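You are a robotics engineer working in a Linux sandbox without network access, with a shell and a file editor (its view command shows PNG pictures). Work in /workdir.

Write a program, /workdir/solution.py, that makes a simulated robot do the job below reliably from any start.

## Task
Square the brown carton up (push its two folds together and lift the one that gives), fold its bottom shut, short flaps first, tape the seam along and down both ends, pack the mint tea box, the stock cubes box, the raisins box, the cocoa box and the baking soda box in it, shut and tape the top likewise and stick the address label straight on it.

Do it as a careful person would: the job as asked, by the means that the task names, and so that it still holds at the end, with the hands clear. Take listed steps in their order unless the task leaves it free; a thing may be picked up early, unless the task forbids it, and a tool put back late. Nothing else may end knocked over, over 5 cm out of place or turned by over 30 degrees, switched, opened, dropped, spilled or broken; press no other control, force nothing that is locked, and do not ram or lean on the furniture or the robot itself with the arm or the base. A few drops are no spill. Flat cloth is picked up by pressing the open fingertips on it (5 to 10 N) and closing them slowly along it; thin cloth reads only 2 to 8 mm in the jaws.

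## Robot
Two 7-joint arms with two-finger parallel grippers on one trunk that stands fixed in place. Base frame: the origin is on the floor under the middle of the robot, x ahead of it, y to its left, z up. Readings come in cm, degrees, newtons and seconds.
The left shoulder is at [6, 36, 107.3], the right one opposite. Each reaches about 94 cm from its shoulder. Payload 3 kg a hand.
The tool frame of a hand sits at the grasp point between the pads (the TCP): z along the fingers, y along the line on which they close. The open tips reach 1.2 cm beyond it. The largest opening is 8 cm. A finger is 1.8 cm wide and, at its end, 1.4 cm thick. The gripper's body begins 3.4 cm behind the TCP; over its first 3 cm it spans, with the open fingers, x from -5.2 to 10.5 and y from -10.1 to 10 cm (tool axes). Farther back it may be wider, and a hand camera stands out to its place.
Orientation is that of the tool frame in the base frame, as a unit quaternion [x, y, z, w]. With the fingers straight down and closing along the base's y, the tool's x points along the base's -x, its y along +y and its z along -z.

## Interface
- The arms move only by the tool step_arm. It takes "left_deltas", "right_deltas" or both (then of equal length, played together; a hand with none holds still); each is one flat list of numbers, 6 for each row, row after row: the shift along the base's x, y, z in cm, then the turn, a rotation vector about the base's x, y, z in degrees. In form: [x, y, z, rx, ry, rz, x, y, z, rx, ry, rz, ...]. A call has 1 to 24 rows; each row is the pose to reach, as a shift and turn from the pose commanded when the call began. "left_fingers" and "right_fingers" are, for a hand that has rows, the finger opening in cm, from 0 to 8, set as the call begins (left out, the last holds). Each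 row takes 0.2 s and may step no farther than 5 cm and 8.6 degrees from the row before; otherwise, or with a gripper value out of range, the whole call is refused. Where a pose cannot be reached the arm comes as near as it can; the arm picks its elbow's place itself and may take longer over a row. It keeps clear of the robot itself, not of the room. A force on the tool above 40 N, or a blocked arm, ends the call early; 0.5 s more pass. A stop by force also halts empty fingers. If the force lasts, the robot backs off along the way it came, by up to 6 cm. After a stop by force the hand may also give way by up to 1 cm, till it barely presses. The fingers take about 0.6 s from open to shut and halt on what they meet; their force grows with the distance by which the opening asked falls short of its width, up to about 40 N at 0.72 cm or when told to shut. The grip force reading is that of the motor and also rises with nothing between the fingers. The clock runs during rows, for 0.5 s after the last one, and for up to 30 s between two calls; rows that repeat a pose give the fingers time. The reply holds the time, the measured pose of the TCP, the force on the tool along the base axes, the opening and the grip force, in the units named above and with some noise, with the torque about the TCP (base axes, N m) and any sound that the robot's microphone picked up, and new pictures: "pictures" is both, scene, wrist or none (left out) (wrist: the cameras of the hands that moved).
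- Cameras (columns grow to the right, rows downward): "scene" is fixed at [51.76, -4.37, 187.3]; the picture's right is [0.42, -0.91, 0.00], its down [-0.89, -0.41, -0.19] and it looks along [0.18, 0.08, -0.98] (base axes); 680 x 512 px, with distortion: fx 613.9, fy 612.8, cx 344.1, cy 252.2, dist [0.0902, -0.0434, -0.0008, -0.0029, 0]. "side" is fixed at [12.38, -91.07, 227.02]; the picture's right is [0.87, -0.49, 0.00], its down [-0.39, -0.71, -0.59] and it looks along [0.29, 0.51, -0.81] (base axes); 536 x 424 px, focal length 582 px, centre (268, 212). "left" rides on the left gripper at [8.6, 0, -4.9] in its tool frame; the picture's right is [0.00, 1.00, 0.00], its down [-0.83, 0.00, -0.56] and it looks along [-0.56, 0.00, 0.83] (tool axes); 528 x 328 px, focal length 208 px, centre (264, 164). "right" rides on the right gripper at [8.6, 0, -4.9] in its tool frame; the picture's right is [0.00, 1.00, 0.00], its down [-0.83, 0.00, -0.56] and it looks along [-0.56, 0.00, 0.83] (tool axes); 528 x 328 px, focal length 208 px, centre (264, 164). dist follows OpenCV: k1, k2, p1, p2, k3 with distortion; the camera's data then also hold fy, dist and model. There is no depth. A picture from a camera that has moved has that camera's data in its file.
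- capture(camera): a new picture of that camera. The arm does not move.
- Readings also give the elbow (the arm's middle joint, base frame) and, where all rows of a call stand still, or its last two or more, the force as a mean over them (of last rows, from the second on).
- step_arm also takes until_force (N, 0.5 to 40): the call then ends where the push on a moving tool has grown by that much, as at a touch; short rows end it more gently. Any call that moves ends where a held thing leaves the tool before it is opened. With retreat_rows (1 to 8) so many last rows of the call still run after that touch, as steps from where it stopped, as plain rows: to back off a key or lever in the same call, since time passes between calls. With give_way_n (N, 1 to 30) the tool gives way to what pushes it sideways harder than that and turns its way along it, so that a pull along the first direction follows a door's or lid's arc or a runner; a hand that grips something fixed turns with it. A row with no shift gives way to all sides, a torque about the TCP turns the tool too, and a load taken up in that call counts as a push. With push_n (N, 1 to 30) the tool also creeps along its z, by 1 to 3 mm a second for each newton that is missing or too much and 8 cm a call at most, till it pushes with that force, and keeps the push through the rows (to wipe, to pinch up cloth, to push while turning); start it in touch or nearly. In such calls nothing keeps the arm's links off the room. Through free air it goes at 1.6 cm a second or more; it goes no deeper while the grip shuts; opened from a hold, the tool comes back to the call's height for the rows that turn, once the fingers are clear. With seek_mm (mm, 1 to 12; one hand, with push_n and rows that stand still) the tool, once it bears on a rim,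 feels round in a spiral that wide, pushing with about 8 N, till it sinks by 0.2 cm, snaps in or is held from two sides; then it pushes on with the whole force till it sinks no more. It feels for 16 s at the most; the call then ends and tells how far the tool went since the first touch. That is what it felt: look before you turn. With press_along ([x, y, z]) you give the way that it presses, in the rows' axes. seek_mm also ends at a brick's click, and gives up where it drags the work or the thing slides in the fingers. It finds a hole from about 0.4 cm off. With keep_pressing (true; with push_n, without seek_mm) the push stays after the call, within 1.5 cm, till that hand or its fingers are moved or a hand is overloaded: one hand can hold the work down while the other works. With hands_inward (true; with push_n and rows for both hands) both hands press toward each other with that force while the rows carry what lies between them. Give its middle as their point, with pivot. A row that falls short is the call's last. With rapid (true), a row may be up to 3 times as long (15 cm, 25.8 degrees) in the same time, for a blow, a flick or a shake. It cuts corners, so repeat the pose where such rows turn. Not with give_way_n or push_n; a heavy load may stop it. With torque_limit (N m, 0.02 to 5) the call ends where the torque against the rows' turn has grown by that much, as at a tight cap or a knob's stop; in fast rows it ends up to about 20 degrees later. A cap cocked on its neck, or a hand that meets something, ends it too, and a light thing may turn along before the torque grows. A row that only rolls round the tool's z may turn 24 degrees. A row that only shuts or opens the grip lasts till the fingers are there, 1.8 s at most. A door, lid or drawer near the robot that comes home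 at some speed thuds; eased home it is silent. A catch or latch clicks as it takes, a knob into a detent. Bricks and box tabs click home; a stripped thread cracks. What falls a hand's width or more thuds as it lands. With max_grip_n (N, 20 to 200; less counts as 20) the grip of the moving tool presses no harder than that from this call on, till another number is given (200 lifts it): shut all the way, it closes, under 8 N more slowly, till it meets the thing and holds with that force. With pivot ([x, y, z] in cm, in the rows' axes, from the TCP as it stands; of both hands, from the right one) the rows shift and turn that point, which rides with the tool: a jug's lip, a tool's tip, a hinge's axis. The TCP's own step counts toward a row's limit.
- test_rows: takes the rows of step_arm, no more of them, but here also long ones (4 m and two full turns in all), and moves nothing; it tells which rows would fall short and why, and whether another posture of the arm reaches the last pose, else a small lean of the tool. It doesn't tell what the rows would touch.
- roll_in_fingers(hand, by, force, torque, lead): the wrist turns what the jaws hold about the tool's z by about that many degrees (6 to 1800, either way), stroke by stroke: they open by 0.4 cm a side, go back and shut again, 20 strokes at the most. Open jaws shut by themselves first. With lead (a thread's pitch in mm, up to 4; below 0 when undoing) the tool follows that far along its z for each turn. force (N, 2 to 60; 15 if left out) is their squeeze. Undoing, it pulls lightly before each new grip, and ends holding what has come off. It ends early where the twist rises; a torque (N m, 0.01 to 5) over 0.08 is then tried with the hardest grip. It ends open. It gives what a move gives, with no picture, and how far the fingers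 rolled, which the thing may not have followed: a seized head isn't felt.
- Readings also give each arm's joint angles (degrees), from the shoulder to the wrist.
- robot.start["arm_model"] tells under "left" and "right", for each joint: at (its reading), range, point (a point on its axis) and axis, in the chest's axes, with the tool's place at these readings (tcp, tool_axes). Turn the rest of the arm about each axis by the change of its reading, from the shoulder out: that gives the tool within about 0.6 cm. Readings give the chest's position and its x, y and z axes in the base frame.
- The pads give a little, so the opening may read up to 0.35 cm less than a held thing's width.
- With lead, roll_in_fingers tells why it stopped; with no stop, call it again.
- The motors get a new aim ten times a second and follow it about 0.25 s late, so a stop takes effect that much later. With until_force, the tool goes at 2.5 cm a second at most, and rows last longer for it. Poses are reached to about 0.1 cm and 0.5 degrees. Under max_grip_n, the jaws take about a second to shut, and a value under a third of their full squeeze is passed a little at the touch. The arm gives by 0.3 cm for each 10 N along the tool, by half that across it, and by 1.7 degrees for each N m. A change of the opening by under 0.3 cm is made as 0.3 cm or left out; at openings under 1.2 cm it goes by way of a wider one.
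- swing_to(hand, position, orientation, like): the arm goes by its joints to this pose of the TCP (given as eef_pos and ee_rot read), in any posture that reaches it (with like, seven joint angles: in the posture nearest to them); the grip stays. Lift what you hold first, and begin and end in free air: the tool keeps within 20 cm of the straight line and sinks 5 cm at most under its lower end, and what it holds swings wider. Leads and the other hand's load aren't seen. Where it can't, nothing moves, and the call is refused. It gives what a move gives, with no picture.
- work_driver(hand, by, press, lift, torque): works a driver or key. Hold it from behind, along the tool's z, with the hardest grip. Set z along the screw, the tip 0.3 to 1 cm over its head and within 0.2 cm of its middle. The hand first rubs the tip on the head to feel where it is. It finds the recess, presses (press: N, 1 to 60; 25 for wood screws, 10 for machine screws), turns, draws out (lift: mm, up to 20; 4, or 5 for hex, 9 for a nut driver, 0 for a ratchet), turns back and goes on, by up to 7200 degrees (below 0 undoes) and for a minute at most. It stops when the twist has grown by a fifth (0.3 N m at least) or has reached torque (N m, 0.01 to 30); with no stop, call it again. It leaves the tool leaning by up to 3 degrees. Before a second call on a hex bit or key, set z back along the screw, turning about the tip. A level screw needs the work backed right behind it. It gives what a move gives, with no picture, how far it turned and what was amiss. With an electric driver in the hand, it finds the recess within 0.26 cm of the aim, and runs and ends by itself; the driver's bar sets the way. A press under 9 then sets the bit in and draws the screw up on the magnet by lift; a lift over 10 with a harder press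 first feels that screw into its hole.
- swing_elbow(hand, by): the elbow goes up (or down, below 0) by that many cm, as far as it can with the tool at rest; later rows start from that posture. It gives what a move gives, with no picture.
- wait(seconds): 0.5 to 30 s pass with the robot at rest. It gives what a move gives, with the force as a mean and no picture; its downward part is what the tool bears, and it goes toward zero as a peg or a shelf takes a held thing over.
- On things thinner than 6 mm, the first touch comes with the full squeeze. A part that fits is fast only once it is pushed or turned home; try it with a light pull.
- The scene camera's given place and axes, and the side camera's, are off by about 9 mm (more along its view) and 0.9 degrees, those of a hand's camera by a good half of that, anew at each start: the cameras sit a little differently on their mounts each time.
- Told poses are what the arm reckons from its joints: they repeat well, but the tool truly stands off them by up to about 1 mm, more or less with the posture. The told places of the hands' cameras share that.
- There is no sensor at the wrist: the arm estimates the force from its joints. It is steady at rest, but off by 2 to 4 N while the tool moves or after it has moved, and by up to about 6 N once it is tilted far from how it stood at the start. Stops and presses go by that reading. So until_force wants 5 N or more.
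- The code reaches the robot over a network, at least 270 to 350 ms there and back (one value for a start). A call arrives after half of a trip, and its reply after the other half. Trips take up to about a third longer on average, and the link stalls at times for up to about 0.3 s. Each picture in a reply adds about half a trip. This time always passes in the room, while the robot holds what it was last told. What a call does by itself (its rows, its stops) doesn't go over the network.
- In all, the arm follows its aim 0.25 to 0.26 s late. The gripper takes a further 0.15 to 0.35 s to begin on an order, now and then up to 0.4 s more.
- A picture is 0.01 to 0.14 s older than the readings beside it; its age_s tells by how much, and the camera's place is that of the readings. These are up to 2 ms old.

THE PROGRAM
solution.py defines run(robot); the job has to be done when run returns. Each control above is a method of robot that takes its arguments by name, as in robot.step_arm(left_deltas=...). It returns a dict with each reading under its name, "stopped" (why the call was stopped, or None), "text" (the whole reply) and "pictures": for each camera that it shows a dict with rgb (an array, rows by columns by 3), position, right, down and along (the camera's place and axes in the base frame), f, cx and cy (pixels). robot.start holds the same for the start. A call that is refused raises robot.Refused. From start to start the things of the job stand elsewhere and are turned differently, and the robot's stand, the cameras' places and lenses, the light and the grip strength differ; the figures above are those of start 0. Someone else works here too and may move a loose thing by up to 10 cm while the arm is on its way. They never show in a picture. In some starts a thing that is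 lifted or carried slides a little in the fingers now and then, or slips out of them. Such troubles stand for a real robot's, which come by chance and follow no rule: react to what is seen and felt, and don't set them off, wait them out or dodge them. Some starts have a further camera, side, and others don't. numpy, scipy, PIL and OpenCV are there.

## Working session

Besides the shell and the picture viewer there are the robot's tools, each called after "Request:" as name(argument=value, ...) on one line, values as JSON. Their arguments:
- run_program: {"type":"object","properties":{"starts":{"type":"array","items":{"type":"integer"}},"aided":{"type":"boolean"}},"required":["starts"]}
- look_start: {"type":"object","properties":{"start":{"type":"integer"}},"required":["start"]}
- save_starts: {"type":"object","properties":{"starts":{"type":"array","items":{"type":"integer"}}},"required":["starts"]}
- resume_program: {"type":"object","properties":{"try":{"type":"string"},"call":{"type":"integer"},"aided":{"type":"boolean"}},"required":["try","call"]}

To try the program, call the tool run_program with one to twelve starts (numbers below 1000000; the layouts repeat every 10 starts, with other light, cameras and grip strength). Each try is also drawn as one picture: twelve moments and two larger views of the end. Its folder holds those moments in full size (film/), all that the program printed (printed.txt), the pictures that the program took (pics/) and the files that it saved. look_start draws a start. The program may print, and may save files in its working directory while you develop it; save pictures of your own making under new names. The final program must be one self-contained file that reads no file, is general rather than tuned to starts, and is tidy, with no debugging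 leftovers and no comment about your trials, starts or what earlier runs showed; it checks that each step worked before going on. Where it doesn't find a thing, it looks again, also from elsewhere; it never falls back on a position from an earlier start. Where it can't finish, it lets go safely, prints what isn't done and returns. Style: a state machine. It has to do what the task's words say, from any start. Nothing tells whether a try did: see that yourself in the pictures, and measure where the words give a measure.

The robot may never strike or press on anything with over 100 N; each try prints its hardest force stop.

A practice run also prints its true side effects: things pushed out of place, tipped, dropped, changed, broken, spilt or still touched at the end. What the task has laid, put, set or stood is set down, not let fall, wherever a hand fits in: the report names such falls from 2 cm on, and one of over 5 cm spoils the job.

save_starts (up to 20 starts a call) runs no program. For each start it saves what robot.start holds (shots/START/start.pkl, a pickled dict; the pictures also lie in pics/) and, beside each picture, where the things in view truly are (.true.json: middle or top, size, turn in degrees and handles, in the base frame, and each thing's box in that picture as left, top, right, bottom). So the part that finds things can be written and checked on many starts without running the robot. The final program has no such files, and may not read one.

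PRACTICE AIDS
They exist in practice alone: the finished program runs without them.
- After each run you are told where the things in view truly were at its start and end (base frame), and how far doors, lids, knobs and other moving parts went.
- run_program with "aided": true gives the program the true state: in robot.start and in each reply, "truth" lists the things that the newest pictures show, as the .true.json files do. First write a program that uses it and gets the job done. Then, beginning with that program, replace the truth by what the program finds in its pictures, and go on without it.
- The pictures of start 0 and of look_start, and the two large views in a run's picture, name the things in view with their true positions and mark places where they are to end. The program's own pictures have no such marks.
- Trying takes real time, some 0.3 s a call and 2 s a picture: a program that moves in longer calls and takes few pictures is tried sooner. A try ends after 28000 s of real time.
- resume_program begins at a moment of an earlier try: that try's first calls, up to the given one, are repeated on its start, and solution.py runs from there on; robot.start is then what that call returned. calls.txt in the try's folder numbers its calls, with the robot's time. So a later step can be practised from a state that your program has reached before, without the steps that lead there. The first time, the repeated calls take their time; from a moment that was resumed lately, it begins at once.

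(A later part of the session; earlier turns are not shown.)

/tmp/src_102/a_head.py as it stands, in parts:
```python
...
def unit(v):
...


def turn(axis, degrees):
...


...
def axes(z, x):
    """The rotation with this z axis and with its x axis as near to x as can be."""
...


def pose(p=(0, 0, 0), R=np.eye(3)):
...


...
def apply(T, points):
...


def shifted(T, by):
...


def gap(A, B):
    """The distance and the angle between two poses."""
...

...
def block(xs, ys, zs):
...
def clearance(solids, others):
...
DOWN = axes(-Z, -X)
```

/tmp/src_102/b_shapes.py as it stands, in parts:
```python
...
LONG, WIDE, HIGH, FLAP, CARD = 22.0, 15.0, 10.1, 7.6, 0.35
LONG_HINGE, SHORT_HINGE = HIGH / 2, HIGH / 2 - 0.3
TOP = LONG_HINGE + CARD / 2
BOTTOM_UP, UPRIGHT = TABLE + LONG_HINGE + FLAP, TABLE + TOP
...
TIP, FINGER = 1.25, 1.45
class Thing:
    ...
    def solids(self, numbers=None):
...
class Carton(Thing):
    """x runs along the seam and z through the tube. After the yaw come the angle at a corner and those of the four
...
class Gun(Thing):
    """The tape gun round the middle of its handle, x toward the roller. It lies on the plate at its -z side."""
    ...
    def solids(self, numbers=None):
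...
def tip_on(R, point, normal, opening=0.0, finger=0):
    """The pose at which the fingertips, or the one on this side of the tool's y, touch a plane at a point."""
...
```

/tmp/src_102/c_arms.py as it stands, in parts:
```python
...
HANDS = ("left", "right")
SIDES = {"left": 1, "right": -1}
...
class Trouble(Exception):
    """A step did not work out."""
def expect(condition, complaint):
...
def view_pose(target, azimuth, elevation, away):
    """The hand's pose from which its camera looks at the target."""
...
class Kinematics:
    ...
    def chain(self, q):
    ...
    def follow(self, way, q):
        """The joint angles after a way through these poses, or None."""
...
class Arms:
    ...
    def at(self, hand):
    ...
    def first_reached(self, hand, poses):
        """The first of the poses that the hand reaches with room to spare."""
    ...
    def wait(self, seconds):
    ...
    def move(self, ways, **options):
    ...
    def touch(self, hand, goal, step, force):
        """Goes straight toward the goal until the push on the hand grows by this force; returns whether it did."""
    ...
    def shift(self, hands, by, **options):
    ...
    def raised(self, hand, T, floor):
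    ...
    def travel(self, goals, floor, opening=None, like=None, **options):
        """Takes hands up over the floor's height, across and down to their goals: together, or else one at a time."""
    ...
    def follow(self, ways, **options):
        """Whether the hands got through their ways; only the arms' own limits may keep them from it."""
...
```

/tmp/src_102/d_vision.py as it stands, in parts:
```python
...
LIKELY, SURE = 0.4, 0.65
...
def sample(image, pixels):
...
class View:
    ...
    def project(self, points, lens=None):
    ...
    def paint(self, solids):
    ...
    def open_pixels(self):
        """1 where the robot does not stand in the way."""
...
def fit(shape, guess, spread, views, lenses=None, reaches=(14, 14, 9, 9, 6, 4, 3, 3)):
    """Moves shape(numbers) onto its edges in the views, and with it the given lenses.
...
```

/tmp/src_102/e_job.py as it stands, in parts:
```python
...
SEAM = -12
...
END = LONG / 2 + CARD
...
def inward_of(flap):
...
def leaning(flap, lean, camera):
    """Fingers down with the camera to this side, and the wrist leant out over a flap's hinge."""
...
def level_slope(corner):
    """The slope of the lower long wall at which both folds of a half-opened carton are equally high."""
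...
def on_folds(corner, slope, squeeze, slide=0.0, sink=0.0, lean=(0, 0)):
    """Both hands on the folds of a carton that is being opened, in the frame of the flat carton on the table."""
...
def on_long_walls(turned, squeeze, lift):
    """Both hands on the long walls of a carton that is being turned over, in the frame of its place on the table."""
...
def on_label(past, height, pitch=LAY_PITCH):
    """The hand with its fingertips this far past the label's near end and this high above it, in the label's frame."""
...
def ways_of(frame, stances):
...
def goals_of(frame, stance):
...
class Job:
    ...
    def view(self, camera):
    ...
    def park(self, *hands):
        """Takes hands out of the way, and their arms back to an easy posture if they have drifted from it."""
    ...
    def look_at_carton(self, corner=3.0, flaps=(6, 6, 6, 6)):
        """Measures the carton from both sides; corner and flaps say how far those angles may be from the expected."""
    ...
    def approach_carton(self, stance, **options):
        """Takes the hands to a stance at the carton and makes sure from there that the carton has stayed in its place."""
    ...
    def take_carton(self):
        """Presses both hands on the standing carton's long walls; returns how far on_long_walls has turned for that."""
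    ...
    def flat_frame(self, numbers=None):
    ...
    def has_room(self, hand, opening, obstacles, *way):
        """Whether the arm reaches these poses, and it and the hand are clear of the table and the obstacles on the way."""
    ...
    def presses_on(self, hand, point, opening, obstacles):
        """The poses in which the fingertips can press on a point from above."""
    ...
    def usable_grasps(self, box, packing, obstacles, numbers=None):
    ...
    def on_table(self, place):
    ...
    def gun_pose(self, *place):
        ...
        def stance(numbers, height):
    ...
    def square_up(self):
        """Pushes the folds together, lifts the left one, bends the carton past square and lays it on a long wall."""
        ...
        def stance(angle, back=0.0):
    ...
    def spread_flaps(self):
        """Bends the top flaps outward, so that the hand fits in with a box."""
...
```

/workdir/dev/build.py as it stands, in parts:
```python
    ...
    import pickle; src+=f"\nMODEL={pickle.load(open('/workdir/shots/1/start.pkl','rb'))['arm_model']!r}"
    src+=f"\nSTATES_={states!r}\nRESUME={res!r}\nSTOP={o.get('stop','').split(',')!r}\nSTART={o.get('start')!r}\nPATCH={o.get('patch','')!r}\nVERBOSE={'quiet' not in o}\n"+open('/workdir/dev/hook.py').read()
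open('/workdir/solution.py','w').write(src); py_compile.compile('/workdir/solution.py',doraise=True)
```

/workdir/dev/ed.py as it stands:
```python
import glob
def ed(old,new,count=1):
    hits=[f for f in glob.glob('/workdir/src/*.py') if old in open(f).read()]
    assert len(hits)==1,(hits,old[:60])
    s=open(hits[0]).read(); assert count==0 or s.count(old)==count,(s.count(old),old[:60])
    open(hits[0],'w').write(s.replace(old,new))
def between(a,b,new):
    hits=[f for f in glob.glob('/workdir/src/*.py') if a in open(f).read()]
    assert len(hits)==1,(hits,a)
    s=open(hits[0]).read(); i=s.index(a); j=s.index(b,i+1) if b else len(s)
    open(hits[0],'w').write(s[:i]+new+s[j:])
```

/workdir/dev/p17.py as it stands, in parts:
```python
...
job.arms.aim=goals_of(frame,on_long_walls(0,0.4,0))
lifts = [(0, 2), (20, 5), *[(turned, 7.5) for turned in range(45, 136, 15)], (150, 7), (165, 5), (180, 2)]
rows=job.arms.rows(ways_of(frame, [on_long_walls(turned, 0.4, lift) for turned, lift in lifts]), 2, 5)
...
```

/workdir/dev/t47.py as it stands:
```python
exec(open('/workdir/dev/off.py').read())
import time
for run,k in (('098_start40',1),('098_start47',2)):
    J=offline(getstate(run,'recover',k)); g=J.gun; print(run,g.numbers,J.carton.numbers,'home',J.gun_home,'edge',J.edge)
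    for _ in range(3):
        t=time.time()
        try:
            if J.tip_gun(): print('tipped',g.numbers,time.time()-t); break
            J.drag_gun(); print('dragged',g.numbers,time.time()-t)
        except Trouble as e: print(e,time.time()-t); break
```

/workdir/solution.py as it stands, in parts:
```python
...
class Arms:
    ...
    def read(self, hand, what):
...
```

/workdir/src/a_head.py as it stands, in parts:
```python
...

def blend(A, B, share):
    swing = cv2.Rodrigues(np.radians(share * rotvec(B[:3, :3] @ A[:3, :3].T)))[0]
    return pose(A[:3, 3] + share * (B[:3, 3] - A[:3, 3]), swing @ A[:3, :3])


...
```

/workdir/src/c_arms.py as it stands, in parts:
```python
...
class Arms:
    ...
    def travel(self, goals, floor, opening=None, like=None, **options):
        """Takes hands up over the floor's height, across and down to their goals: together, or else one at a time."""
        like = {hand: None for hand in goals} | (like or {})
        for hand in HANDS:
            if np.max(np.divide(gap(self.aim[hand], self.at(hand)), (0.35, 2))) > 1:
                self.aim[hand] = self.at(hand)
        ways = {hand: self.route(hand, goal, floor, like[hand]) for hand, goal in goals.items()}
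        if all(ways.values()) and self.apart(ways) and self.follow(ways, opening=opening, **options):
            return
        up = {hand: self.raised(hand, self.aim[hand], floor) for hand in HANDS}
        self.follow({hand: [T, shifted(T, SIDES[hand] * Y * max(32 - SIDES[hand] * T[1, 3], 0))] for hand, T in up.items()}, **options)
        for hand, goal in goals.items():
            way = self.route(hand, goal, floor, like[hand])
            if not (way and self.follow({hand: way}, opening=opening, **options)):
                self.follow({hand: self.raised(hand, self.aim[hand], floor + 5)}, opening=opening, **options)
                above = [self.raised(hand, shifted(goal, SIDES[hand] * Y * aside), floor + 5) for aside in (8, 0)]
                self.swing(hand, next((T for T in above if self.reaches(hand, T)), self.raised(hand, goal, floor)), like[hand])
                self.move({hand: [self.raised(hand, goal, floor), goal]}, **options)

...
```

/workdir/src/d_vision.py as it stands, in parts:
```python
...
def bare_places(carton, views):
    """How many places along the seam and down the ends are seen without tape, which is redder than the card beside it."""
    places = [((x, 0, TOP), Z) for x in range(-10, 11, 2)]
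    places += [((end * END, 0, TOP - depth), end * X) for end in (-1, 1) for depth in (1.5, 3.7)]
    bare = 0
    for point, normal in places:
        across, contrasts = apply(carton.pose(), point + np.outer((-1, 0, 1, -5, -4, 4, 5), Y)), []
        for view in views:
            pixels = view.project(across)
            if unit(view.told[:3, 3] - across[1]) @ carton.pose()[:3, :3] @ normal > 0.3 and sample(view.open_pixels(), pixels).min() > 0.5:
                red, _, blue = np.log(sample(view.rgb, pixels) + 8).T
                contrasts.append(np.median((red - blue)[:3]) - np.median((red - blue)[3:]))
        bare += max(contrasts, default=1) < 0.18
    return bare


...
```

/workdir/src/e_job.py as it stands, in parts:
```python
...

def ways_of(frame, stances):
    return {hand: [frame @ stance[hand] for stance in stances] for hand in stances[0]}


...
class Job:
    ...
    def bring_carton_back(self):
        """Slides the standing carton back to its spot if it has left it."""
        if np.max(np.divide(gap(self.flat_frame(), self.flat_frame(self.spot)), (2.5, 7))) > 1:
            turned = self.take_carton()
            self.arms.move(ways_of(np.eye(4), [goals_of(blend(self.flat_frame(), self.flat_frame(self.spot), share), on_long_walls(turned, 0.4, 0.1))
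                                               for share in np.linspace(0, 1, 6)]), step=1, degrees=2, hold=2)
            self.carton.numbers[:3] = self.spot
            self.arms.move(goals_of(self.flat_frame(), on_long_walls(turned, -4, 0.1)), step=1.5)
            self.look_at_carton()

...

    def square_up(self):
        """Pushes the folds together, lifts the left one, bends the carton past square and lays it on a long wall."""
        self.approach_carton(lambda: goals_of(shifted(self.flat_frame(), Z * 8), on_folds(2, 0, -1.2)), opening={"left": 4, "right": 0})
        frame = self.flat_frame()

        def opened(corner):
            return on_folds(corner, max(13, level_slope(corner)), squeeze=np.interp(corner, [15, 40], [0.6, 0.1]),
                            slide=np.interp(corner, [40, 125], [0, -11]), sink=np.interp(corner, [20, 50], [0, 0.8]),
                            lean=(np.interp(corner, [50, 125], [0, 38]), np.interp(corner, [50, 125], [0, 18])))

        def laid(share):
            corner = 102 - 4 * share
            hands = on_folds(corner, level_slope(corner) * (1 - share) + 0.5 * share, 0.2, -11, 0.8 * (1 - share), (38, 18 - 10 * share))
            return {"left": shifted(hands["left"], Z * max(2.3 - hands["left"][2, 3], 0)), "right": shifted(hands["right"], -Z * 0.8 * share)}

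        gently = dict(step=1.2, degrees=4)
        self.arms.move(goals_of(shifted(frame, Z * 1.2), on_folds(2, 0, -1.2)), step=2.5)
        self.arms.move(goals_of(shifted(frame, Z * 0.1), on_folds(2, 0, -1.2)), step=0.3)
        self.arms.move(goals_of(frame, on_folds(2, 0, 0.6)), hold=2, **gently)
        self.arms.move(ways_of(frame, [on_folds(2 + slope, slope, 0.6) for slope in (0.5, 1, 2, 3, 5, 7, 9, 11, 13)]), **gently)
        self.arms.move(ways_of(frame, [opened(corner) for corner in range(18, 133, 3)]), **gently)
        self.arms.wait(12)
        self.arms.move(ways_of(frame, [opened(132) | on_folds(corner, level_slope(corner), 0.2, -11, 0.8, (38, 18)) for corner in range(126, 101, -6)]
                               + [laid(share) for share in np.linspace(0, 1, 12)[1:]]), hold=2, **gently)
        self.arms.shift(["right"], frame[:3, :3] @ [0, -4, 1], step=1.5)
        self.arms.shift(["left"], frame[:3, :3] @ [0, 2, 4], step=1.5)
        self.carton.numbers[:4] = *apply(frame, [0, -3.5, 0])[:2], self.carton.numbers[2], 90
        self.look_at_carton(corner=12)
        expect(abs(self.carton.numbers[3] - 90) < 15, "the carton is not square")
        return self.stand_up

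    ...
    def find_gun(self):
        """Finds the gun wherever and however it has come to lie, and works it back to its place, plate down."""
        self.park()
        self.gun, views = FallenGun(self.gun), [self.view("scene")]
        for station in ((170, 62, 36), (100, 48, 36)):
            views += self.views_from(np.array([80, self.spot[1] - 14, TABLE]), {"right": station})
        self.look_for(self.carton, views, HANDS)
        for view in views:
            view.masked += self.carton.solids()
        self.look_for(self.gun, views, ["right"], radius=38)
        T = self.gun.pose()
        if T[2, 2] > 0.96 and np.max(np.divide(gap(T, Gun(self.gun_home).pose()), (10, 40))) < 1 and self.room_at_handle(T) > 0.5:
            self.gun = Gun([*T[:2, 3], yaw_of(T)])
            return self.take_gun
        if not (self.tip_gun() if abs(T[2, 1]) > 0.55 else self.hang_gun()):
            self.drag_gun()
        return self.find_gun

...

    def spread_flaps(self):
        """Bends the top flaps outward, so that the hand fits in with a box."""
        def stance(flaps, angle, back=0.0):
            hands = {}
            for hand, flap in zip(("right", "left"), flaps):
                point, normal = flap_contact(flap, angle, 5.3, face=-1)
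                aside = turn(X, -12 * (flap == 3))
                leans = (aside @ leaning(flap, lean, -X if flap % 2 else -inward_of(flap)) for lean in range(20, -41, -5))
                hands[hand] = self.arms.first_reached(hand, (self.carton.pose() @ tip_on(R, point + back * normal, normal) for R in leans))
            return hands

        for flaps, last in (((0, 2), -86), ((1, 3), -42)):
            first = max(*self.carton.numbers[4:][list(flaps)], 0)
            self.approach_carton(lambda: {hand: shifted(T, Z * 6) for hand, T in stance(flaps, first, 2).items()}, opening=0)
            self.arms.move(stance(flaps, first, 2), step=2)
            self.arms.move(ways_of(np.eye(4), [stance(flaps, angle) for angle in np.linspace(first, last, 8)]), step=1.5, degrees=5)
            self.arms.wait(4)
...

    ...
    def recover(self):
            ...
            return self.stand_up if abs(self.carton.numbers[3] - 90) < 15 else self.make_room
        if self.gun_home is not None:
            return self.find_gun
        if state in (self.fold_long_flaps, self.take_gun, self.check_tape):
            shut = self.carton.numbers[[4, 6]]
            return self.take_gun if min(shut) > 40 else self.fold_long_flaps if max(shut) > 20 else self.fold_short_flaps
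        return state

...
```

```bash
cd /workdir; cat > /tmp/e1.py <<'E'
import sys; sys.path.insert(0,'/workdir/dev')
from ed import *
between('''        lifts = [(0, 2), (20, 5),''','''    def spread_flaps(self):''','''        lifts = [(0, 2), (20, 5), *[(turned, 7.5) for turned in range(45, 166, 15)], (180, 5.5)]
        self.arms.move(ways_of(frame, [on_long_walls(turned, 0.4, lift) for turned, lift in lifts]), step=2, degrees=5, hold=2)
        self.arms.move(goals_of(frame, on_long_walls(180, 0.4, 0)), step=0.3, hold=2)
        self.arms.move(goals_of(frame, on_long_walls(180, -4, 0.1)), step=1.5)
        return self.check_turn

    def check_turn(self):
        """Feels whether the carton is open at the top, since its outline is the same either way up."""
        def at_rim(height):
            return self.carton.pose() @ pose(Z * (LONG_HINGE + FLAP + TIP + height), DOWN)

        self.carton = Carton([*self.carton.numbers[:3], 90, 0, 0, 0, 0], UPRIGHT)
        self.look_at_carton()
        self.park("left")
        self.travel({"right": at_rim(2)}, opening=0)
        if self.arms.touch("right", at_rim(-2.2), step=0.4, force=8):
            self.carton = Carton([*self.carton.numbers[:4], 90, 90, 90, 90], BOTTOM_UP)
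            raise Trouble("the carton is still bottom up")
        return self.spread_flaps

''')
ed('''        if self.gun_home is not None:
            return self.find_gun
''','''        if self.gun_home is not None:
            return self.find_gun
        if state in (self.turn_over, self.check_turn):
            return self.turn_over if state == self.check_turn and self.carton.height == BOTTOM_UP else self.check_turn
''')
E
python3 /tmp/e1.py; dev/build.py resume=102_start64:154 stop=pack quiet; dev/lg.sh 102_start63 205 232 200 | grep -v "fit carton" | head -40
```

```text
/workdir/runs/102_start64/state_154_turn_over.pkl
#205 |l p=[47.7 7.6 89.8] F=[4.5 -0.3 3.9] |r p=[74.8 4.0 89.2] F=[-5.0 1.9 4.3] 
#206 wait seconds=4 |l p=[47.7 7.6 89.8] F=[3.5 0.2 4.4] |r p=[74.8 4.0 89.2] F=[-4.5 2.1 3.7] 
#207 |l p=[50.4 7.7 90.9] F=[-0.6 0.2 2.5] |r p=[72.3 4.4 90.6] F=[-2.9 0.7 0.0] 
#208 |l p=[55.5 22.1 100.6] F=[-0.4 1.2 2.3] |r p=[50.8 -7.4 100.6] F=[0.1 2.0 1.2] 
#212 |r p=[35.9 -34.0 106.0] F=[-1.5 1.5 -0.1] 
== pack
#213 lf=7.5 |l p=[82.6 37.9 86.2] F=[0.9 3.3 1.7] 
 fit mint tea 1 views [85.0 37.9 180.0] -> [85.1 38.6 180.1] 1.00
#215 |l p=[82.7 38.6 81.2] F=[1.4 2.4 1.8] 
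#216 until_force=10 |l p=[82.7 38.7 79.5] F=[1.7 0.7 3.6] stopped in row 5 TOUCH
!! the fingers do not get round the mint tea box
== recover
#217 |l p=[43.7 34.7 101.5] F=[0.4 -0.1 0.0] |r p=[36.0 -34.0 106.] F=[-0.9 1.2 -0.9] 
#218 |l p=[35.9 34.0 105.9] F=[0.8 -0.4 2.3] |r p=[36.0 -34.0 106.] F=[-1.4 1.0 -0.2] 
== find_box
#219 |l p=[36.0 33.9 105.9] F=[0.8 0.4 2.0] |r p=[36.0 -34.0 106.] F=[-1.4 0.8 -0.3] 
 fit mint tea 1 views [85.1 38.6 180.1 0.0 0.0 0.0] -> [85.1 38.6 180.1 0.0 0.0 0.0] 0.00
 fit mint tea 1 views [80.1 33.6 180.1 0.0 0.0 0.0] -> [79.7 33.7 179.4 -0.2 -0.2 -0.0] 1.00
 fit mint tea 1 views [79.1 33.6 180.1 35.0 0.0 0.0] -> [78.9 33.5 177.8 36.5 -0.7 0.0] 0.93
 fit mint tea 1 views [79.1 33.6 180.1 -35.0 0.0 0.0] -> [79.4 33.5 181.4 -34.5 -0.9 0.0] 0.75
 fit mint tea 1 views [78.1 33.1 180.1 0.0 0.0 3.5] -> [78.2 33.2 180.6 0.1 -1.7 3.5] 0.80
 fit mint tea 1 views [78.6 33.6 264.1 90.0 0.0 0.0] -> [78.9 33.9 265.8 89.9 -0.7 0.0] 0.63
 fit mint tea 1 views [79.6 33.6 180.1 0.0 90.0 0.0] -> [79.7 34.2 178.6 0.3 89.8 0.0] 0.46
 fit mint tea 1 views [79.1 33.6 348.1 0.0 -40.0 0.0] -> [79.2 33.5 349.4 -0.4 -39.7 0.0] 0.53
 fit mint tea 1 views [79.1 33.6 348.1 0.0 40.0 0.0] -> [79.3 33.5 348.9 0.0 40.0 0.0] 0.41
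 fit mint tea 1 views [75.6 33.6 180.1 0.0 0.0 0.0] -> [75.6 33.6 180.1 0.0 0.0 0.0] 0.00
 fit mint tea 1 views [83.1 33.6 264.1 90.0 0.0 0.0] -> [83.1 33.6 264.1 90.0 0.0 0.0] 0.00
 fit mint tea 1 views [75.1 33.6 348.1 0.0 90.0 0.0] -> [75.1 33.6 348.1 0.0 90.0 0.0] 0.00
 fit mint tea 1 views [74.6 33.1 180.1 35.0 0.0 0.0] -> [74.6 33.1 180.1 35.0 0.0 0.0] 0.00
#221 |l p=[73.5 34.8 94.9] F=[-0.7 1.9 2.6] 
#223 |l p=[77.1 40.8 95.0] F=[-0.7 0.4 2.1] 
 fit mint tea 3 views [79.7 33.7 179.4 -0.2 -0.2 -0.0] -> [79.8 33.7 178.6 1.1 0.4 -0.2] 0.92
 fit mint tea 3 views [79.7 33.7 179.4 0.0 0.0 0.0] -> [79.8 33.7 178.6 1.1 0.4 -0.2] 0.92
 fit mint tea 3 views [79.2 33.7 179.4 35.0 0.0 0.0] -> [79.3 33.8 178.8 37.8 0.1 -0.5] 0.66
 fit mint tea 3 views [79.2 33.2 179.4 -35.0 0.0 0.0] -> [79.5 33.8 178.9 -30.1 -0.5 -0.3] 0.50
 fit mint tea 3 views [79.2 33.7 179.4 0.0 90.0 0.0] -> [79.7 34.5 180.2 2.7 87.7 -0.1] 0.54
 fit mint tea 3 views [78.7 33.2 263.4 90.0 0.0 0.0] -> [79.1 34.4 265.7 89.4 -0.9 0.0] 0.45
 fit mint tea 3 views [78.2 33.2 179.4 0.0 0.0 3.5] -> [79.6 33.7 178.2 -0.8 -0.4 3.4] 0.26
 fit mint tea 3 views [79.2 33.7 347.4 0.0 -40.0 0.0] -> [79.7 33.9 357.7 -0.5 -41.0 -0.3] 0.49
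 fit mint tea 3 views [79.2 33.2 191.4 0.0 40.0 0.0] -> [79.6 33.3 181.4 3.7 40.3 -0.3] 0.45
```

```bash
cd /workdir; cat > dev/p17.py <<'E'
frame=job.flat_frame()
job.arms.aim=goals_of(frame,on_long_walls(0,0.4,0))
job.arms.move(goals_of(frame,on_long_walls(0,-4,0.1)),step=1.5)
E
dev/build.py resume=102_start64:154 patch=@dev/p17.py stop=pack quiet
```

```text
/workdir/runs/102_start64/state_154_turn_over.pkl
```

Request:
resume_program(try="runs/102_start64", call=163)

```text
start 64: the program ran to its end; ended at 482 s after 42 calls; force stops 0; side effects: none; picture: runs/104_start64/film.png
truly, at the start (base frame, cm): brown carton middle [65.6, 15.8, 74.2], turned -94.0 degrees; mint tea box middle [86.2, 22.9, 76.0], turned 31.0 degrees; brown carton inside top [61.2, 16.1, 81.8], turned -94.0 degrees; stock cubes box middle [67.4, 44.1, 75.3], turned -78.0 degrees; raisins box middle [84.2, 9.3, 75.6], turned 16.0 degrees; cocoa box middle [78.7, 45.8, 76.0], turned -113.0 degrees; baking soda box middle [91.5, 34.9, 75.5], turned -95.0 degrees; address label middle [61.5, -33.0, 81.5], turned -90.0 degrees; brown carton back bottom flap middle [55.6, 1.5, 75.1], turned to 0.0 degrees (shut 90.0, open 0.0); brown carton back wall middle [64.5, 0.8, 75.1], turned to 178.0 degrees (shut 90.0, open 0.0); brown carton left bottom flap middle [57.4, 19.9, 74.8], turned to 0.0 degrees (shut 90.0, open 0.0); brown carton front bottom flap middle [56.8, 16.5, 74.2], turned to 0.0 degrees (shut 90.0, open 0.0); brown carton back top flap middle [73.4, 0.2, 75.1], turned to 0.0 degrees (shut 90.0, open 0.0); brown carton left wall middle [65.9, 19.3, 74.8], turned to 2.0 degrees (shut 90.0, open 0.0); green tape gun middle [72.9, -19.5, 76.9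], turned 0.0 degrees; label feeder middle [64.1, -33.0, 77.7], turned -90.0 degrees
truly, at the end (base frame, cm): brown carton middle [63.9, 7.5, 79.2], turned -5.0 degrees; mint tea box middle [86.2, 22.9, 76.0], turned 31.0 degrees; brown carton inside top [63.3, -0.1, 74.8], turned -5.0 degrees; stock cubes box middle [67.4, 44.1, 75.3], turned -78.0 degrees; raisins box middle [83.1, 33.5, 75.6], turned 90.0 degrees; cocoa box middle [78.7, 45.8, 76.0], turned -113.0 degrees; baking soda box middle [91.5, 34.9, 75.5], turned -95.0 degrees; address label middle [61.5, -33.0, 81.5], turned -90.0 degrees; brown carton front top flap middle [64.2, 10.4, 86.9], turned to -47.9 degrees (shut 90.0, open 0.0); brown carton left top flap middle [51.2, 0.8, 87.5], turned to -19.3 degrees (shut 90.0, open 0.0); brown carton left wall middle [52.5, 0.8, 79.2], turned to 87.4 degrees (shut 90.0, open 0.0); brown carton right top flap middle [76.1, -1.1, 87.5], turned to -20.8 degrees (shut 90.0, open 0.0); brown carton front bottom flap middle [63.6, 3.7, 74.2], turned to 90.2 degrees (shut 90.0, open 0.0); brown carton left bottom flap middle [56.3, 0.6, 74.6], turned to 89.9 degrees (shut 90.0, open 0.0); brown carton back top flap middle [63.1, -10.6, 86.9], turned to -47.7 degrees (shut 90.0, open 0.0); brown carton back wall middle [63.3, -7.8, 79.2], turned to 92.6 degrees (shut 90.0, open 0.0)
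truly, parts that move: brown carton back bottom flap turns from 90 (shut) to 0 (open) degrees: 0 at the start, 0 to 90.4 on the way, 90.2 at the end; brown carton back wall turns from 90 (shut) to 0 (open) degrees: 178 at the start, 92.6 to 178 on the way, 92.6 at the end; brown carton left bottom flap turns from 90 (shut) to 0 (open) degrees: 0 at the start, 0 to 90.9 on the way, 89.9 at the end; brown carton front bottom flap turns from 90 (shut) to 0 (open) degrees: 0 at the start, 0 to 90.3 on the way, 90.2 at the end; brown carton back top flap turns from 90 (shut) to 0 (open) degrees: 0 at the start, -84.4 to 1.1 on the way, -47.7 at the end; brown carton left wall turns from 90 (shut) to 0 (open) degrees: 2 at the start, 2 to 87.4 on the way, 87.4 at the end; brown carton front top flap turns from 90 (shut) to 0 (open) degrees: 0.5 at the start, -84.7 to 1.3 on the way, -47.9 at the end; brown carton right bottom flap turns from 90 (shut) to 0 (open) degrees: 94.1 at the start, 91.2 to 94.1 on the way, 91.2 at the end
halted
```

```bash
cd /workdir; dev/build.py final; python3 -m pyflakes solution.py 2>&1 | head; awk '{l=length($0)} l>140{a++} l>130{b++} l>120{c++} END{print a,b,c,NR}' solution.py; python3 - <<'E'
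import re,ast,collections
s=open('/workdir/solution.py').read()
names=collections.Counter(re.findall(r'\b[A-Za-z_]\w*\b',s))
t=ast.parse(s)
defs=[n.name for n in ast.walk(t) if isinstance(n,(ast.FunctionDef,ast.ClassDef))]+[n.id for n in ast.walk(t) if isinstance(n,ast.Name) and isinstance(n.ctx,ast.Store)]+[n.attr for n in ast.walk(t) if isinstance(n,ast.Attribute) and isinstance(n.ctx,ast.Store)]
print(sorted({d for d in defs if names[d]==1}))
E
which black autopep8 yapf ruff; wc solution.py
```

```text
python3.13: No module named pyflakes
12 36 83 1932
[]
  1932  12233 103133 solution.pywhich: no black in (/usr/local/sbin:/usr/local/bin:/usr/sbin:/usr/bin:/sbin:/bin)
which: no autopep8 in (/usr/local/sbin:/usr/local/bin:/usr/sbin:/usr/bin:/sbin:/bin)
which: no yapf in (/usr/local/sbin:/usr/local/bin:/usr/sbin:/usr/bin:/sbin:/bin)
which: no ruff in (/usr/local/sbin:/usr/local/bin:/usr/sbin:/usr/bin:/sbin:/bin)
```

```bash
cd /workdir; grep -n '.\{131,\}' src/*.py | cut -c1-220
```

```text
src/b_shapes.py:93:        handle = [np.vstack([block(long, (-1.1, 1.1), (-1, 1)), block(long, (-0.45, 0.45), (-1.6, 1.6))]) for long in ((-5.3, -3), (-3, 6.9))]
src/c_arms.py:213:            way = [self.raised(hand, pose(blend(start, goal, s)[:3, 3], turn(tilt, s * lean) @ start[:3, :3] @ turn(Z, s * by)), floor)
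src/c_arms.py:230:        self.follow({hand: [T, shifted(T, SIDES[hand] * Y * max(32 - SIDES[hand] * T[1, 3], 0))] for hand, T in up.items()}, **options)
src/c_arms.py:246:        """Takes the hand to a goal as the joints would: elbow and wrist first, so that the wrist may pass through the straight."""
src/c_arms.py:251:        first, *way = (arm.chain(np.radians(q))[0] for q in [*np.linspace(start, between, 12), *np.linspace(between, end, 12)[1:]])
src/d_vision.py:202:        scores.append(sum(cv2.matchTemplate(maps[tint], masks[tint] / max(masks[tint].sum(), 1) - rings[tint] / max(rings[tint].sum(), 1),
src/d_vision.py:253:            if unit(view.told[:3, 3] - across[1]) @ carton.pose()[:3, :3] @ normal > 0.3 and sample(view.open_pixels(), pixels).min() > 0.5:
src/d_vision.py:269:    bare = view.open_pixels() * (1 - cv2.dilate(view.paint([solid for thing in things for solid in thing.solids()]), np.ones((7, 7))))
src/e_job.py:165:            tries = (view_pose(target, SIDES[hand] * min(azimuth + by, 170), elevation - by / 4, away + by / 5) for by in range(0, 120, 10))
src/e_job.py:209:        return fit(self.carton.shape, self.carton.numbers, self.carton.spread / 20, [self.view("scene")], reaches=(3, 3))[1] > LIKELY
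src/e_job.py:227:            self.arms.move(ways_of(np.eye(4), [goals_of(blend(self.flat_frame(), self.flat_frame(self.spot), share), on_long_walls(turned, 0.4, 0.1))
src/e_job.py:335:        return np.max(np.divide(gap(before, box.pose()), (1.5, 10))) < 1 and gap(self.arms.aim["left"], before @ grasp)[0] < HOVER + 1
src/e_job.py:359:            if presses and self.on_table(numbers) and clearance([swept], others) > 0.5 and any(self.usable_grasps(box, False, others, numbers)):
src/e_job.py:402:            if clearance([apply(leant, box.corners)], others) > 3 and self.has_room("left", 8, others, T, T @ pose(-Z * 5), shifted(T, Z * 12)):
src/e_job.py:541:        self.arms.move({"right": [home.pose() @ T for T in [shifted(way_down[0], Z * 4)] + way_down]}, step=1.5, degrees=5, hold=2)
src/e_job.py:556:        yaws = [share * yaw for share in (1, 0.5) for yaw in (-askew, 180 * np.sign(askew) - askew) if abs(share * yaw) < 125] + [0]
src/e_job.py:557:        drags = [(by, yaw) for by in block(range(-24, 13, 4), range(-24, 13, 4), [0]) for yaw in yaws if np.hypot(*by[:2]) + abs(yaw) / 5 > 5]
src/e_job.py:570:            presses = [(hand, T) for hand in HANDS[::-1] for T in itertools.islice(self.presses_on(hand, point, opening, others), 12)]
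src/e_job.py:634:            self.carton.numbers, support = fit(self.carton.shape, self.carton.numbers, self.carton.spread, views, self.lenses, reaches)
src/e_job.py:662:            return goals_of(self.flat_frame(numbers), {hand: pose((-2, 11.5 * side, height + 2.2 - 0.1 * side), axes(-Z, side * Y))
src/e_job.py:669:        self.arms.move(ways_of(np.eye(4), [stance(start + share * (place - start), 0) for share in (0.25, 0.5, 0.75, 1)]), step=1, degrees=2)
src/e_job.py:677:        self.approach_carton(lambda: goals_of(shifted(self.flat_frame(), Z * 8), on_folds(2, 0, -1.2)), opening={"left": 4, "right": 0})
src/e_job.py:687:            hands = on_folds(corner, level_slope(corner) * (1 - share) + 0.5 * share, 0.2, -11, 0.8 * (1 - share), (38, 18 - 10 * share))
src/e_job.py:688:            return {"left": shifted(hands["left"], Z * max(2.3 - hands["left"][2, 3], 0)), "right": shifted(hands["right"], -Z * 0.8 * share)}
src/e_job.py:697:        self.arms.move(ways_of(frame, [opened(132) | on_folds(corner, level_slope(corner), 0.2, -11, 0.8, (38, 18)) for corner in range(126, 101, -6)]
src/e_job.py:724:        self.arms.move({"right": [at(near, y, 89, 0, 0), at(near, y, 90.5, 30, 0), at(near, y, 90.5, 60, 0), at(near, y, 89, 90, 0)]}, step=2, degrees=6)
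src/e_job.py:725:        self.arms.move({"right": [at(near + share * (x - near), y, 88.5, 90, share * (SEAM - 90)) for share in (0.25, 0.5, 0.75, 1)]}, degrees=6)
src/e_job.py:742:                    self.carton.pose() @ tip_on(R, point + back * normal, normal, 8, np.sign(R[:, 1] @ inward_of(flap))) for R in leans))
src/e_job.py:751:        self.arms.move(ways_of(np.eye(4), [stance(angle) for angle in [*np.arange(first, 152, 10), 156, 163]]), step=1.5, degrees=5)
src/e_job.py:776:        self.arms.move(ways_of(np.eye(4), [stance(angle) for angle in np.linspace(min(first.values()), 70, 8)]), step=0.5, until_force=22)
src/e_job.py:779:        self.arms.move({hand: shifted(self.arms.aim[hand], self.carton.pose()[:3, :3] @ [0, 5 * side, 9]) for hand, side in SIDES.items()}, step=2)
src/e_job.py:843:        expect(self.arms.touch("right", self.gun_pose(END - 1, -0.5, 8), step=0.1, force=6), "the roller does not meet the carton")
src/e_job.py:887:            poses = (self.carton.pose() @ pose(Z * (TOP + 8) + out * (END + 1), leaning(flap, lean, out)) for lean in range(0, -41, -5))
src/e_job.py:928:                hands[hand] = self.arms.first_reached(hand, (self.carton.pose() @ tip_on(R, point + back * normal, normal) for R in leans))
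src/e_job.py:935:            self.arms.move(ways_of(np.eye(4), [stance(flaps, angle) for angle in np.linspace(first, last, 8)]), step=1.5, degrees=5)
src/e_job.py:1026:        self.arms.move({"right": [place @ on_label(*at) for at in ((4.5, 8), (4.3, 6.5), (3.2, 5), (2.6, 3.5), (2.2, 2.2))]}, step=0.5, hold=2)
```

```bash
cd /workdir; rm -rf /tmp/src_pre_tidy; cp -r src /tmp/src_pre_tidy; grep -n "np.divide" src/*.py | cut -c1-200; cat > /tmp/e2.py <<'E'
import sys,re; sys.path.insert(0,'/workdir/dev')
from ed import *
ed('''def blend(A, B, share):''','''def close(A, B, length, degrees):
    far, angle = gap(A, B)
    return far < length and angle < degrees


def blend(A, B, share):''')
ed('''            if np.max(np.divide(gap(self.aim[hand], self.at(hand)), (0.35, 2))) > 1:''','''            if not close(self.aim[hand], self.at(hand), 0.35, 2):''')
ed('''        if np.max(np.divide(gap(self.flat_frame(), self.flat_frame(self.spot)), (2.5, 7))) > 1:
            turned = self.take_carton()
            self.arms.move(ways_of(np.eye(4), [goals_of(blend(self.flat_frame(), self.flat_frame(self.spot), share), on_long_walls(turned, 0.4, 0.1))
                                               for share in np.linspace(0, 1, 6)]), step=1, degrees=2, hold=2)
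''','''        if not close(self.flat_frame(), self.flat_frame(self.spot), 2.5, 7):
            turned = self.take_carton()
            frames = [blend(self.flat_frame(), self.flat_frame(self.spot), share) for share in np.linspace(0, 1, 6)]
            self.arms.move(ways_of([goals_of(T, on_long_walls(turned, 0.4, 0.1)) for T in frames]), step=1, degrees=2, hold=2)
''')
ed('''np.max(np.divide(gap(before, box.pose()), (1.5, 10))) < 1 and''','''close(before, box.pose(), 1.5, 10) and''')
ed('''np.max(np.divide(gap(T, Gun(self.gun_home).pose()), (10, 40))) < 1 and''','''close(T, Gun(self.gun_home).pose(), 10, 40) and''')
ed('''def ways_of(frame, stances):
''','''def ways_of(stances, frame=np.eye(4)):
''')
ed('ways_of(np.eye(4), ','ways_of(',0)
ed('''        self.arms.move(ways_of(frame, [on_long_walls(turned, 0.4, lift) for turned, lift in lifts]), step=2''','''        self.arms.move(ways_of([on_long_walls(turned, 0.4, lift) for turned, lift in lifts], frame), step=2''')
between('''    def square_up(self):''','''        self.arms.shift(["right"], frame[:3, :3] @ [0, -4, 1]''','''    def square_up(self):
        """Pushes the folds together, lifts the left one, bends the carton past square and lays it on a long wall."""
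        def over_folds(height):
            return goals_of(shifted(self.flat_frame(), Z * height), on_folds(2, 0, -1.2))

        def opened(corner):
            return on_folds(corner, max(13, level_slope(corner)), squeeze=np.interp(corner, [15, 40], [0.6, 0.1]),
                            slide=np.interp(corner, [40, 125], [0, -11]), sink=np.interp(corner, [20, 50], [0, 0.8]),
                            lean=(np.interp(corner, [50, 125], [0, 38]), np.interp(corner, [50, 125], [0, 18])))

        def eased(corner):
            return on_folds(corner, level_slope(corner), 0.2, -11, 0.8, (38, 18))

        def laid(share):
            corner = 102 - 4 * share
            slope = level_slope(corner) * (1 - share) + 0.5 * share
            left, right = on_folds(corner, slope, 0.2, -11, 0.8 * (1 - share), (38, 18 - 10 * share)).values()
            return {"left": shifted(left, Z * max(2.3 - left[2, 3], 0)), "right": shifted(right, -Z * 0.8 * share)}

        self.approach_carton(lambda: over_folds(8), opening={"left": 4, "right": 0})
        frame, gently = self.flat_frame(), dict(step=1.2, degrees=4)
        self.arms.move(over_folds(1.2), step=2.5)
        self.arms.move(over_folds(0.1), step=0.3)
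        self.arms.move(goals_of(frame, on_folds(2, 0, 0.6)), hold=2, **gently)
        self.arms.move(ways_of([on_folds(2 + slope, slope, 0.6) for slope in (0.5, 1, 2, 3, 5, 7, 9, 11, 13)], frame), **gently)
        self.arms.move(ways_of([opened(corner) for corner in range(18, 133, 3)], frame), **gently)
        self.arms.wait(12)
        back = [eased(corner) for corner in range(126, 101, -6)] + [laid(share) for share in np.linspace(0, 1, 12)[1:]]
        self.arms.move(ways_of(back, frame), hold=2, **gently)
''')
ed('''        handle = [np.vstack([block(long, (-1.1, 1.1), (-1, 1)), block(long, (-0.45, 0.45), (-1.6, 1.6))]) for long in ((-5.3, -3), (-3, 6.9))]
''','''        handle = [np.vstack([block(long, (-1.1, 1.1), (-1, 1)), block(long, (-0.45, 0.45), (-1.6, 1.6))])
                  for long in ((-5.3, -3), (-3, 6.9))]
''')
ed('''            way = [self.raised(hand, pose(blend(start, goal, s)[:3, 3], turn(tilt, s * lean) @ start[:3, :3] @ turn(Z, s * by)), floor)
                   for s in shares] + [goal]
''','''            way = [pose(blend(start, goal, s)[:3, 3], turn(tilt, s * lean) @ start[:3, :3] @ turn(Z, s * by)) for s in shares]
            way = [self.raised(hand, T, floor) for T in way] + [goal]
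''')
ed('''        self.follow({hand: [T, shifted(T, SIDES[hand] * Y * max(32 - SIDES[hand] * T[1, 3], 0))] for hand, T in up.items()}, **options)
''','''        out = {hand: SIDES[hand] * Y * max(32 - SIDES[hand] * T[1, 3], 0) for hand, T in up.items()}
        self.follow({hand: [T, shifted(T, out[hand])] for hand, T in up.items()}, **options)
''')
ed('''"""Takes the hand to a goal as the joints would: elbow and wrist first, so that the wrist may pass through the straight."""''','''"""Takes the hand to a goal by its joints, elbow and wrist first, so that the wrist may pass through the straight."""''')
ed('''        first, *way = (arm.chain(np.radians(q))[0] for q in [*np.linspace(start, between, 12), *np.linspace(between, end, 12)[1:]])
''','''        postures = [*np.linspace(start, between, 12), *np.linspace(between, end, 12)[1:]]
        first, *way = (arm.chain(np.radians(q))[0] for q in postures)
''')
ed('''        scores.append(sum(cv2.matchTemplate(maps[tint], masks[tint] / max(masks[tint].sum(), 1) - rings[tint] / max(rings[tint].sum(), 1),
                                            cv2.TM_CCORR) for tint in maps) / len(maps))
''','''        patterns = {tint: mask / max(mask.sum(), 1) - rings[tint] / max(rings[tint].sum(), 1) for tint, mask in masks.items()}
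        scores.append(sum(cv2.matchTemplate(maps[tint], patterns[tint], cv2.TM_CCORR) for tint in maps) / len(maps))
''')
ed('''            pixels = view.project(across)
            if unit(view.told[:3, 3] - across[1]) @ carton.pose()[:3, :3] @ normal > 0.3 and sample(view.open_pixels(), pixels).min() > 0.5:
''','''            pixels, facing = view.project(across), unit(view.told[:3, 3] - across[1]) @ carton.pose()[:3, :3] @ normal
            if facing > 0.3 and sample(view.open_pixels(), pixels).min() > 0.5:
''')
ed('''    bare = view.open_pixels() * (1 - cv2.dilate(view.paint([solid for thing in things for solid in thing.solids()]), np.ones((7, 7))))
''','''    covered = view.paint([solid for thing in things for solid in thing.solids()])
    bare = view.open_pixels() * (1 - cv2.dilate(covered, np.ones((7, 7))))
''')
ed('''            tries = (view_pose(target, SIDES[hand] * min(azimuth + by, 170), elevation - by / 4, away + by / 5) for by in range(0, 120, 10))
''','''            tries = (view_pose(target, SIDES[hand] * min(azimuth + by, 170), elevation - by / 4, away + by / 5)
                     for by in range(0, 120, 10))
''')
ed('''        return fit(self.carton.shape, self.carton.numbers, self.carton.spread / 20, [self.view("scene")], reaches=(3, 3))[1] > LIKELY
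''','''        _, support = fit(self.carton.shape, self.carton.numbers, self.carton.spread / 20, [self.view("scene")], reaches=(3, 3))
        return support > LIKELY
''')
ed('''            if presses and self.on_table(numbers) and clearance([swept], others) > 0.5 and any(self.usable_grasps(box, False, others, numbers)):
''','''            if (presses and self.on_table(numbers) and clearance([swept], others) > 0.5
                    and any(self.usable_grasps(box, False, others, numbers))):
''')
ed('''            if clearance([apply(leant, box.corners)], others) > 3 and self.has_room("left", 8, others, T, T @ pose(-Z * 5), shifted(T, Z * 12)):
''','''            if (clearance([apply(leant, box.corners)], others) > 3
                    and self.has_room("left", 8, others, T, T @ pose(-Z * 5), shifted(T, Z * 12))):
''')
ed('''        self.arms.move({"right": [home.pose() @ T for T in [shifted(way_down[0], Z * 4)] + way_down]}, step=1.5, degrees=5, hold=2)
''','''        way_down.insert(0, shifted(way_down[0], Z * 4))
        self.arms.move({"right": [home.pose() @ T for T in way_down]}, step=1.5, degrees=5, hold=2)
''')
ed('''        yaws = [share * yaw for share in (1, 0.5) for yaw in (-askew, 180 * np.sign(askew) - askew) if abs(share * yaw) < 125] + [0]
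        drags = [(by, yaw) for by in block(range(-24, 13, 4), range(-24, 13, 4), [0]) for yaw in yaws if np.hypot(*by[:2]) + abs(yaw) / 5 > 5]
''','''        yaws = [share * yaw for share in (1, 0.5, 0) for yaw in (-askew, 180 * np.sign(askew) - askew)][:5]
        drags = [(by, yaw) for by in block(range(-24, 13, 4), range(-24, 13, 4), [0]) for yaw in yaws
                 if abs(yaw) < 125 and np.hypot(*by[:2]) + abs(yaw) / 5 > 5]
''')
ed('''            presses = [(hand, T) for hand in HANDS[::-1] for T in itertools.islice(self.presses_on(hand, point, opening, others), 12)]
''','''            presses = [(hand, T) for hand in HANDS[::-1]
                       for T in itertools.islice(self.presses_on(hand, point, opening, others), 12)]
''')
ed('''            self.carton.numbers, support = fit(self.carton.shape, self.carton.numbers, self.carton.spread, views, self.lenses, reaches)
''','''            fitted = fit(self.carton.shape, self.carton.numbers, self.carton.spread, views, self.lenses, reaches)
            self.carton.numbers, support = fitted
''')
ed('''            return goals_of(self.flat_frame(numbers), {hand: pose((-2, 11.5 * side, height + 2.2 - 0.1 * side), axes(-Z, side * Y))
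                                                       for hand, side in SIDES.items()})
''','''            return {hand: self.flat_frame(numbers) @ pose((-2, 11.5 * side, height + 2.2 - 0.1 * side), axes(-Z, side * Y))
                    for hand, side in SIDES.items()}
''')
ed('''ways_of([stance(start + share * (place - start), 0) for share in (0.25, 0.5, 0.75, 1)]), step=1''','''ways_of([stance(numbers, 0) for numbers in np.linspace(start, place, 5)[1:]]), step=1''')
ed('''        self.arms.move({"right": [at(near, y, 89, 0, 0), at(near, y, 90.5, 30, 0), at(near, y, 90.5, 60, 0), at(near, y, 89, 90, 0)]}, step=2, degrees=6)
        self.arms.move({"right": [at(near + share * (x - near), y, 88.5, 90, share * (SEAM - 90)) for share in (0.25, 0.5, 0.75, 1)]}, degrees=6)
''','''        tipping = [at(near, y, height, pitch, 0) for height, pitch in ((89, 0), (90.5, 30), (90.5, 60), (89, 90))]
        self.arms.move({"right": tipping}, step=2, degrees=6)
        turning = [at(near + share * (x - near), y, 88.5, 90, share * (SEAM - 90)) for share in (0.25, 0.5, 0.75, 1)]
        self.arms.move({"right": turning}, degrees=6)
''')
ed('''                hands[hand] = self.arms.first_reached(hand, (
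                    self.carton.pose() @ tip_on(R, point + back * normal, normal, 8, np.sign(R[:, 1] @ inward_of(flap))) for R in leans))
''','''                tips = (tip_on(R, point + back * normal, normal, 8, np.sign(R[:, 1] @ inward_of(flap))) for R in leans)
                hands[hand] = self.arms.first_reached(hand, (self.carton.pose() @ T for T in tips))
''')
ed('''        self.arms.move({hand: shifted(self.arms.aim[hand], self.carton.pose()[:3, :3] @ [0, 5 * side, 9]) for hand, side in SIDES.items()}, step=2)
''','''        across = self.carton.pose()[:3, 1]
        self.arms.move({hand: shifted(self.arms.aim[hand], 5 * side * across + 9 * Z) for hand, side in SIDES.items()}, step=2)
''')
ed('''        self.arms.move(ways_of([stance(angle) for angle in np.linspace(min(first.values()), 70, 8)]), step=0.5, until_force=22)
''','''        self.arms.move(ways_of([stance(angle) for angle in np.linspace(min(first.values()), 70, 8)]), step=0.5, until_force=22)
''')
ed('''        expect(self.arms.touch("right", self.gun_pose(END - 1, -0.5, 8), step=0.1, force=6), "the roller does not meet the carton")
''','''        touched = self.arms.touch("right", self.gun_pose(END - 1, -0.5, 8), step=0.1, force=6)
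        expect(touched, "the roller does not meet the carton")
''')
ed('''            poses = (self.carton.pose() @ pose(Z * (TOP + 8) + out * (END + 1), leaning(flap, lean, out)) for lean in range(0, -41, -5))
''','''            over_end = Z * (TOP + 8) + out * (END + 1)
            poses = (self.carton.pose() @ pose(over_end, leaning(flap, lean, out)) for lean in range(0, -41, -5))
''')
ed('''                hands[hand] = self.arms.first_reached(hand, (self.carton.pose() @ tip_on(R, point + back * normal, normal) for R in leans))
''','''                tips = (tip_on(R, point + back * normal, normal) for R in leans)
                hands[hand] = self.arms.first_reached(hand, (self.carton.pose() @ T for T in tips))
''')
ed('''        self.arms.move({"right": [place @ on_label(*at) for at in ((4.5, 8), (4.3, 6.5), (3.2, 5), (2.6, 3.5), (2.2, 2.2))]}, step=0.5, hold=2)
''','''        rolling = [place @ on_label(*at) for at in ((4.5, 8), (4.3, 6.5), (3.2, 5), (2.6, 3.5), (2.2, 2.2))]
        self.arms.move({"right": rolling}, step=0.5, hold=2)
''')
E
python3 /tmp/e2.py; grep -n '.\{131,\}' src/*.py | cut -c1-220; grep -n "ways_of(" src/*.py | cut -c1-170
```

```text
src/c_arms.py:145:            count = int(np.ceil(max(np.max(np.divide(gap(*leg), (step, degrees))) for leg in legs.values()) - 1e-3))
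src/c_arms.py:224:            if np.max(np.divide(gap(self.aim[hand], self.at(hand)), (0.35, 2))) > 1:
src/e_job.py:225:        if np.max(np.divide(gap(self.flat_frame(), self.flat_frame(self.spot)), (2.5, 7))) > 1:
src/e_job.py:335:        return np.max(np.divide(gap(before, box.pose()), (1.5, 10))) < 1 and gap(self.arms.aim["left"], before @ grasp)[0] < HOVER + 1
src/e_job.py:797:        if T[2, 2] > 0.96 and np.max(np.divide(gap(T, Gun(self.gun_home).pose()), (10, 40))) < 1 and self.room_at_handle(T) > 0.5:
src/e_job.py:104:def ways_of(stances, frame=np.eye(4)):
src/e_job.py:230:            self.arms.move(ways_of([goals_of(T, on_long_walls(turned, 0.4, 0.1)) for T in frames]), step=1, degrees=2, hold=2)
src/e_job.py:677:        self.arms.move(ways_of([stance(numbers, 0) for numbers in np.linspace(start, place, 5)[1:]]), step=1, degrees=2)
src/e_job.py:707:        self.arms.move(ways_of([on_folds(2 + slope, slope, 0.6) for slope in (0.5, 1, 2, 3, 5, 7, 9, 11, 13)], frame), **gently)
src/e_job.py:708:        self.arms.move(ways_of([opened(corner) for corner in range(18, 133, 3)], frame), **gently)
src/e_job.py:711:        self.arms.move(ways_of(back, frame), hold=2, **gently)
src/e_job.py:766:        self.arms.move(ways_of([stance(angle) for angle in [*np.arange(first, 152, 10), 156, 163]]), step=1.5, degrees=5)
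src/e_job.py:770:        self.arms.move(ways_of([stance(angle) for angle in range(150, 79, -10)] + [hover()]), step=2, degrees=5)
src/e_job.py:790:        self.arms.move(ways_of([outside(0), stance(back=3.6)]), step=2)
src/e_job.py:791:        self.arms.move(ways_of([stance(angle) for angle in np.linspace(min(first.values()), 70, 8)]), step=0.5, until_force=22)
src/e_job.py:792:        self.arms.move(ways_of([stance(angle) for angle in (80, 90, 95)]), step=1.5, hold=2)
src/e_job.py:919:        self.arms.move(ways_of([on_long_walls(turned, 0.4, lift) for turned, lift in lifts], frame), step=2, degrees=5, hold=2)
src/e_job.py:954:            self.arms.move(ways_of([stance(flaps, angle) for angle in np.linspace(first, last, 8)]), step=1.5, degrees=5)
src/e_job.py:956:            self.arms.move(ways_of([stance(flaps, 0.7 * last), stance(flaps, 0.45 * last, 1)]), step=1.5, degrees=5)
```

```bash
cd /workdir; dev/build.py quiet; rm -rf /tmp/src_105; cp -r src /tmp/src_105; cd dev; timeout 60 python3 t47.py 2>&1 | tail -5 | cut -c1-200
```

```text
dragged [  77.46  -25.77 -180.    -20.58  269.34   -0.06] 1.7467930316925049
  travel {'right': [[-0.3, 0.0, -1.0], [67.4, -25.9, 90.8]]}
  grip [[-0.1, 1.0, 0.0], [13.4, -1.2, 0.0]]  
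  set_down right [[0.2, 0.6, -0.8], [81.7, -27.4, 82.6]]
tipped [ 69.2  -23.03 -20.   -20.58 269.34  -0.06] 0.10947799682617188
```

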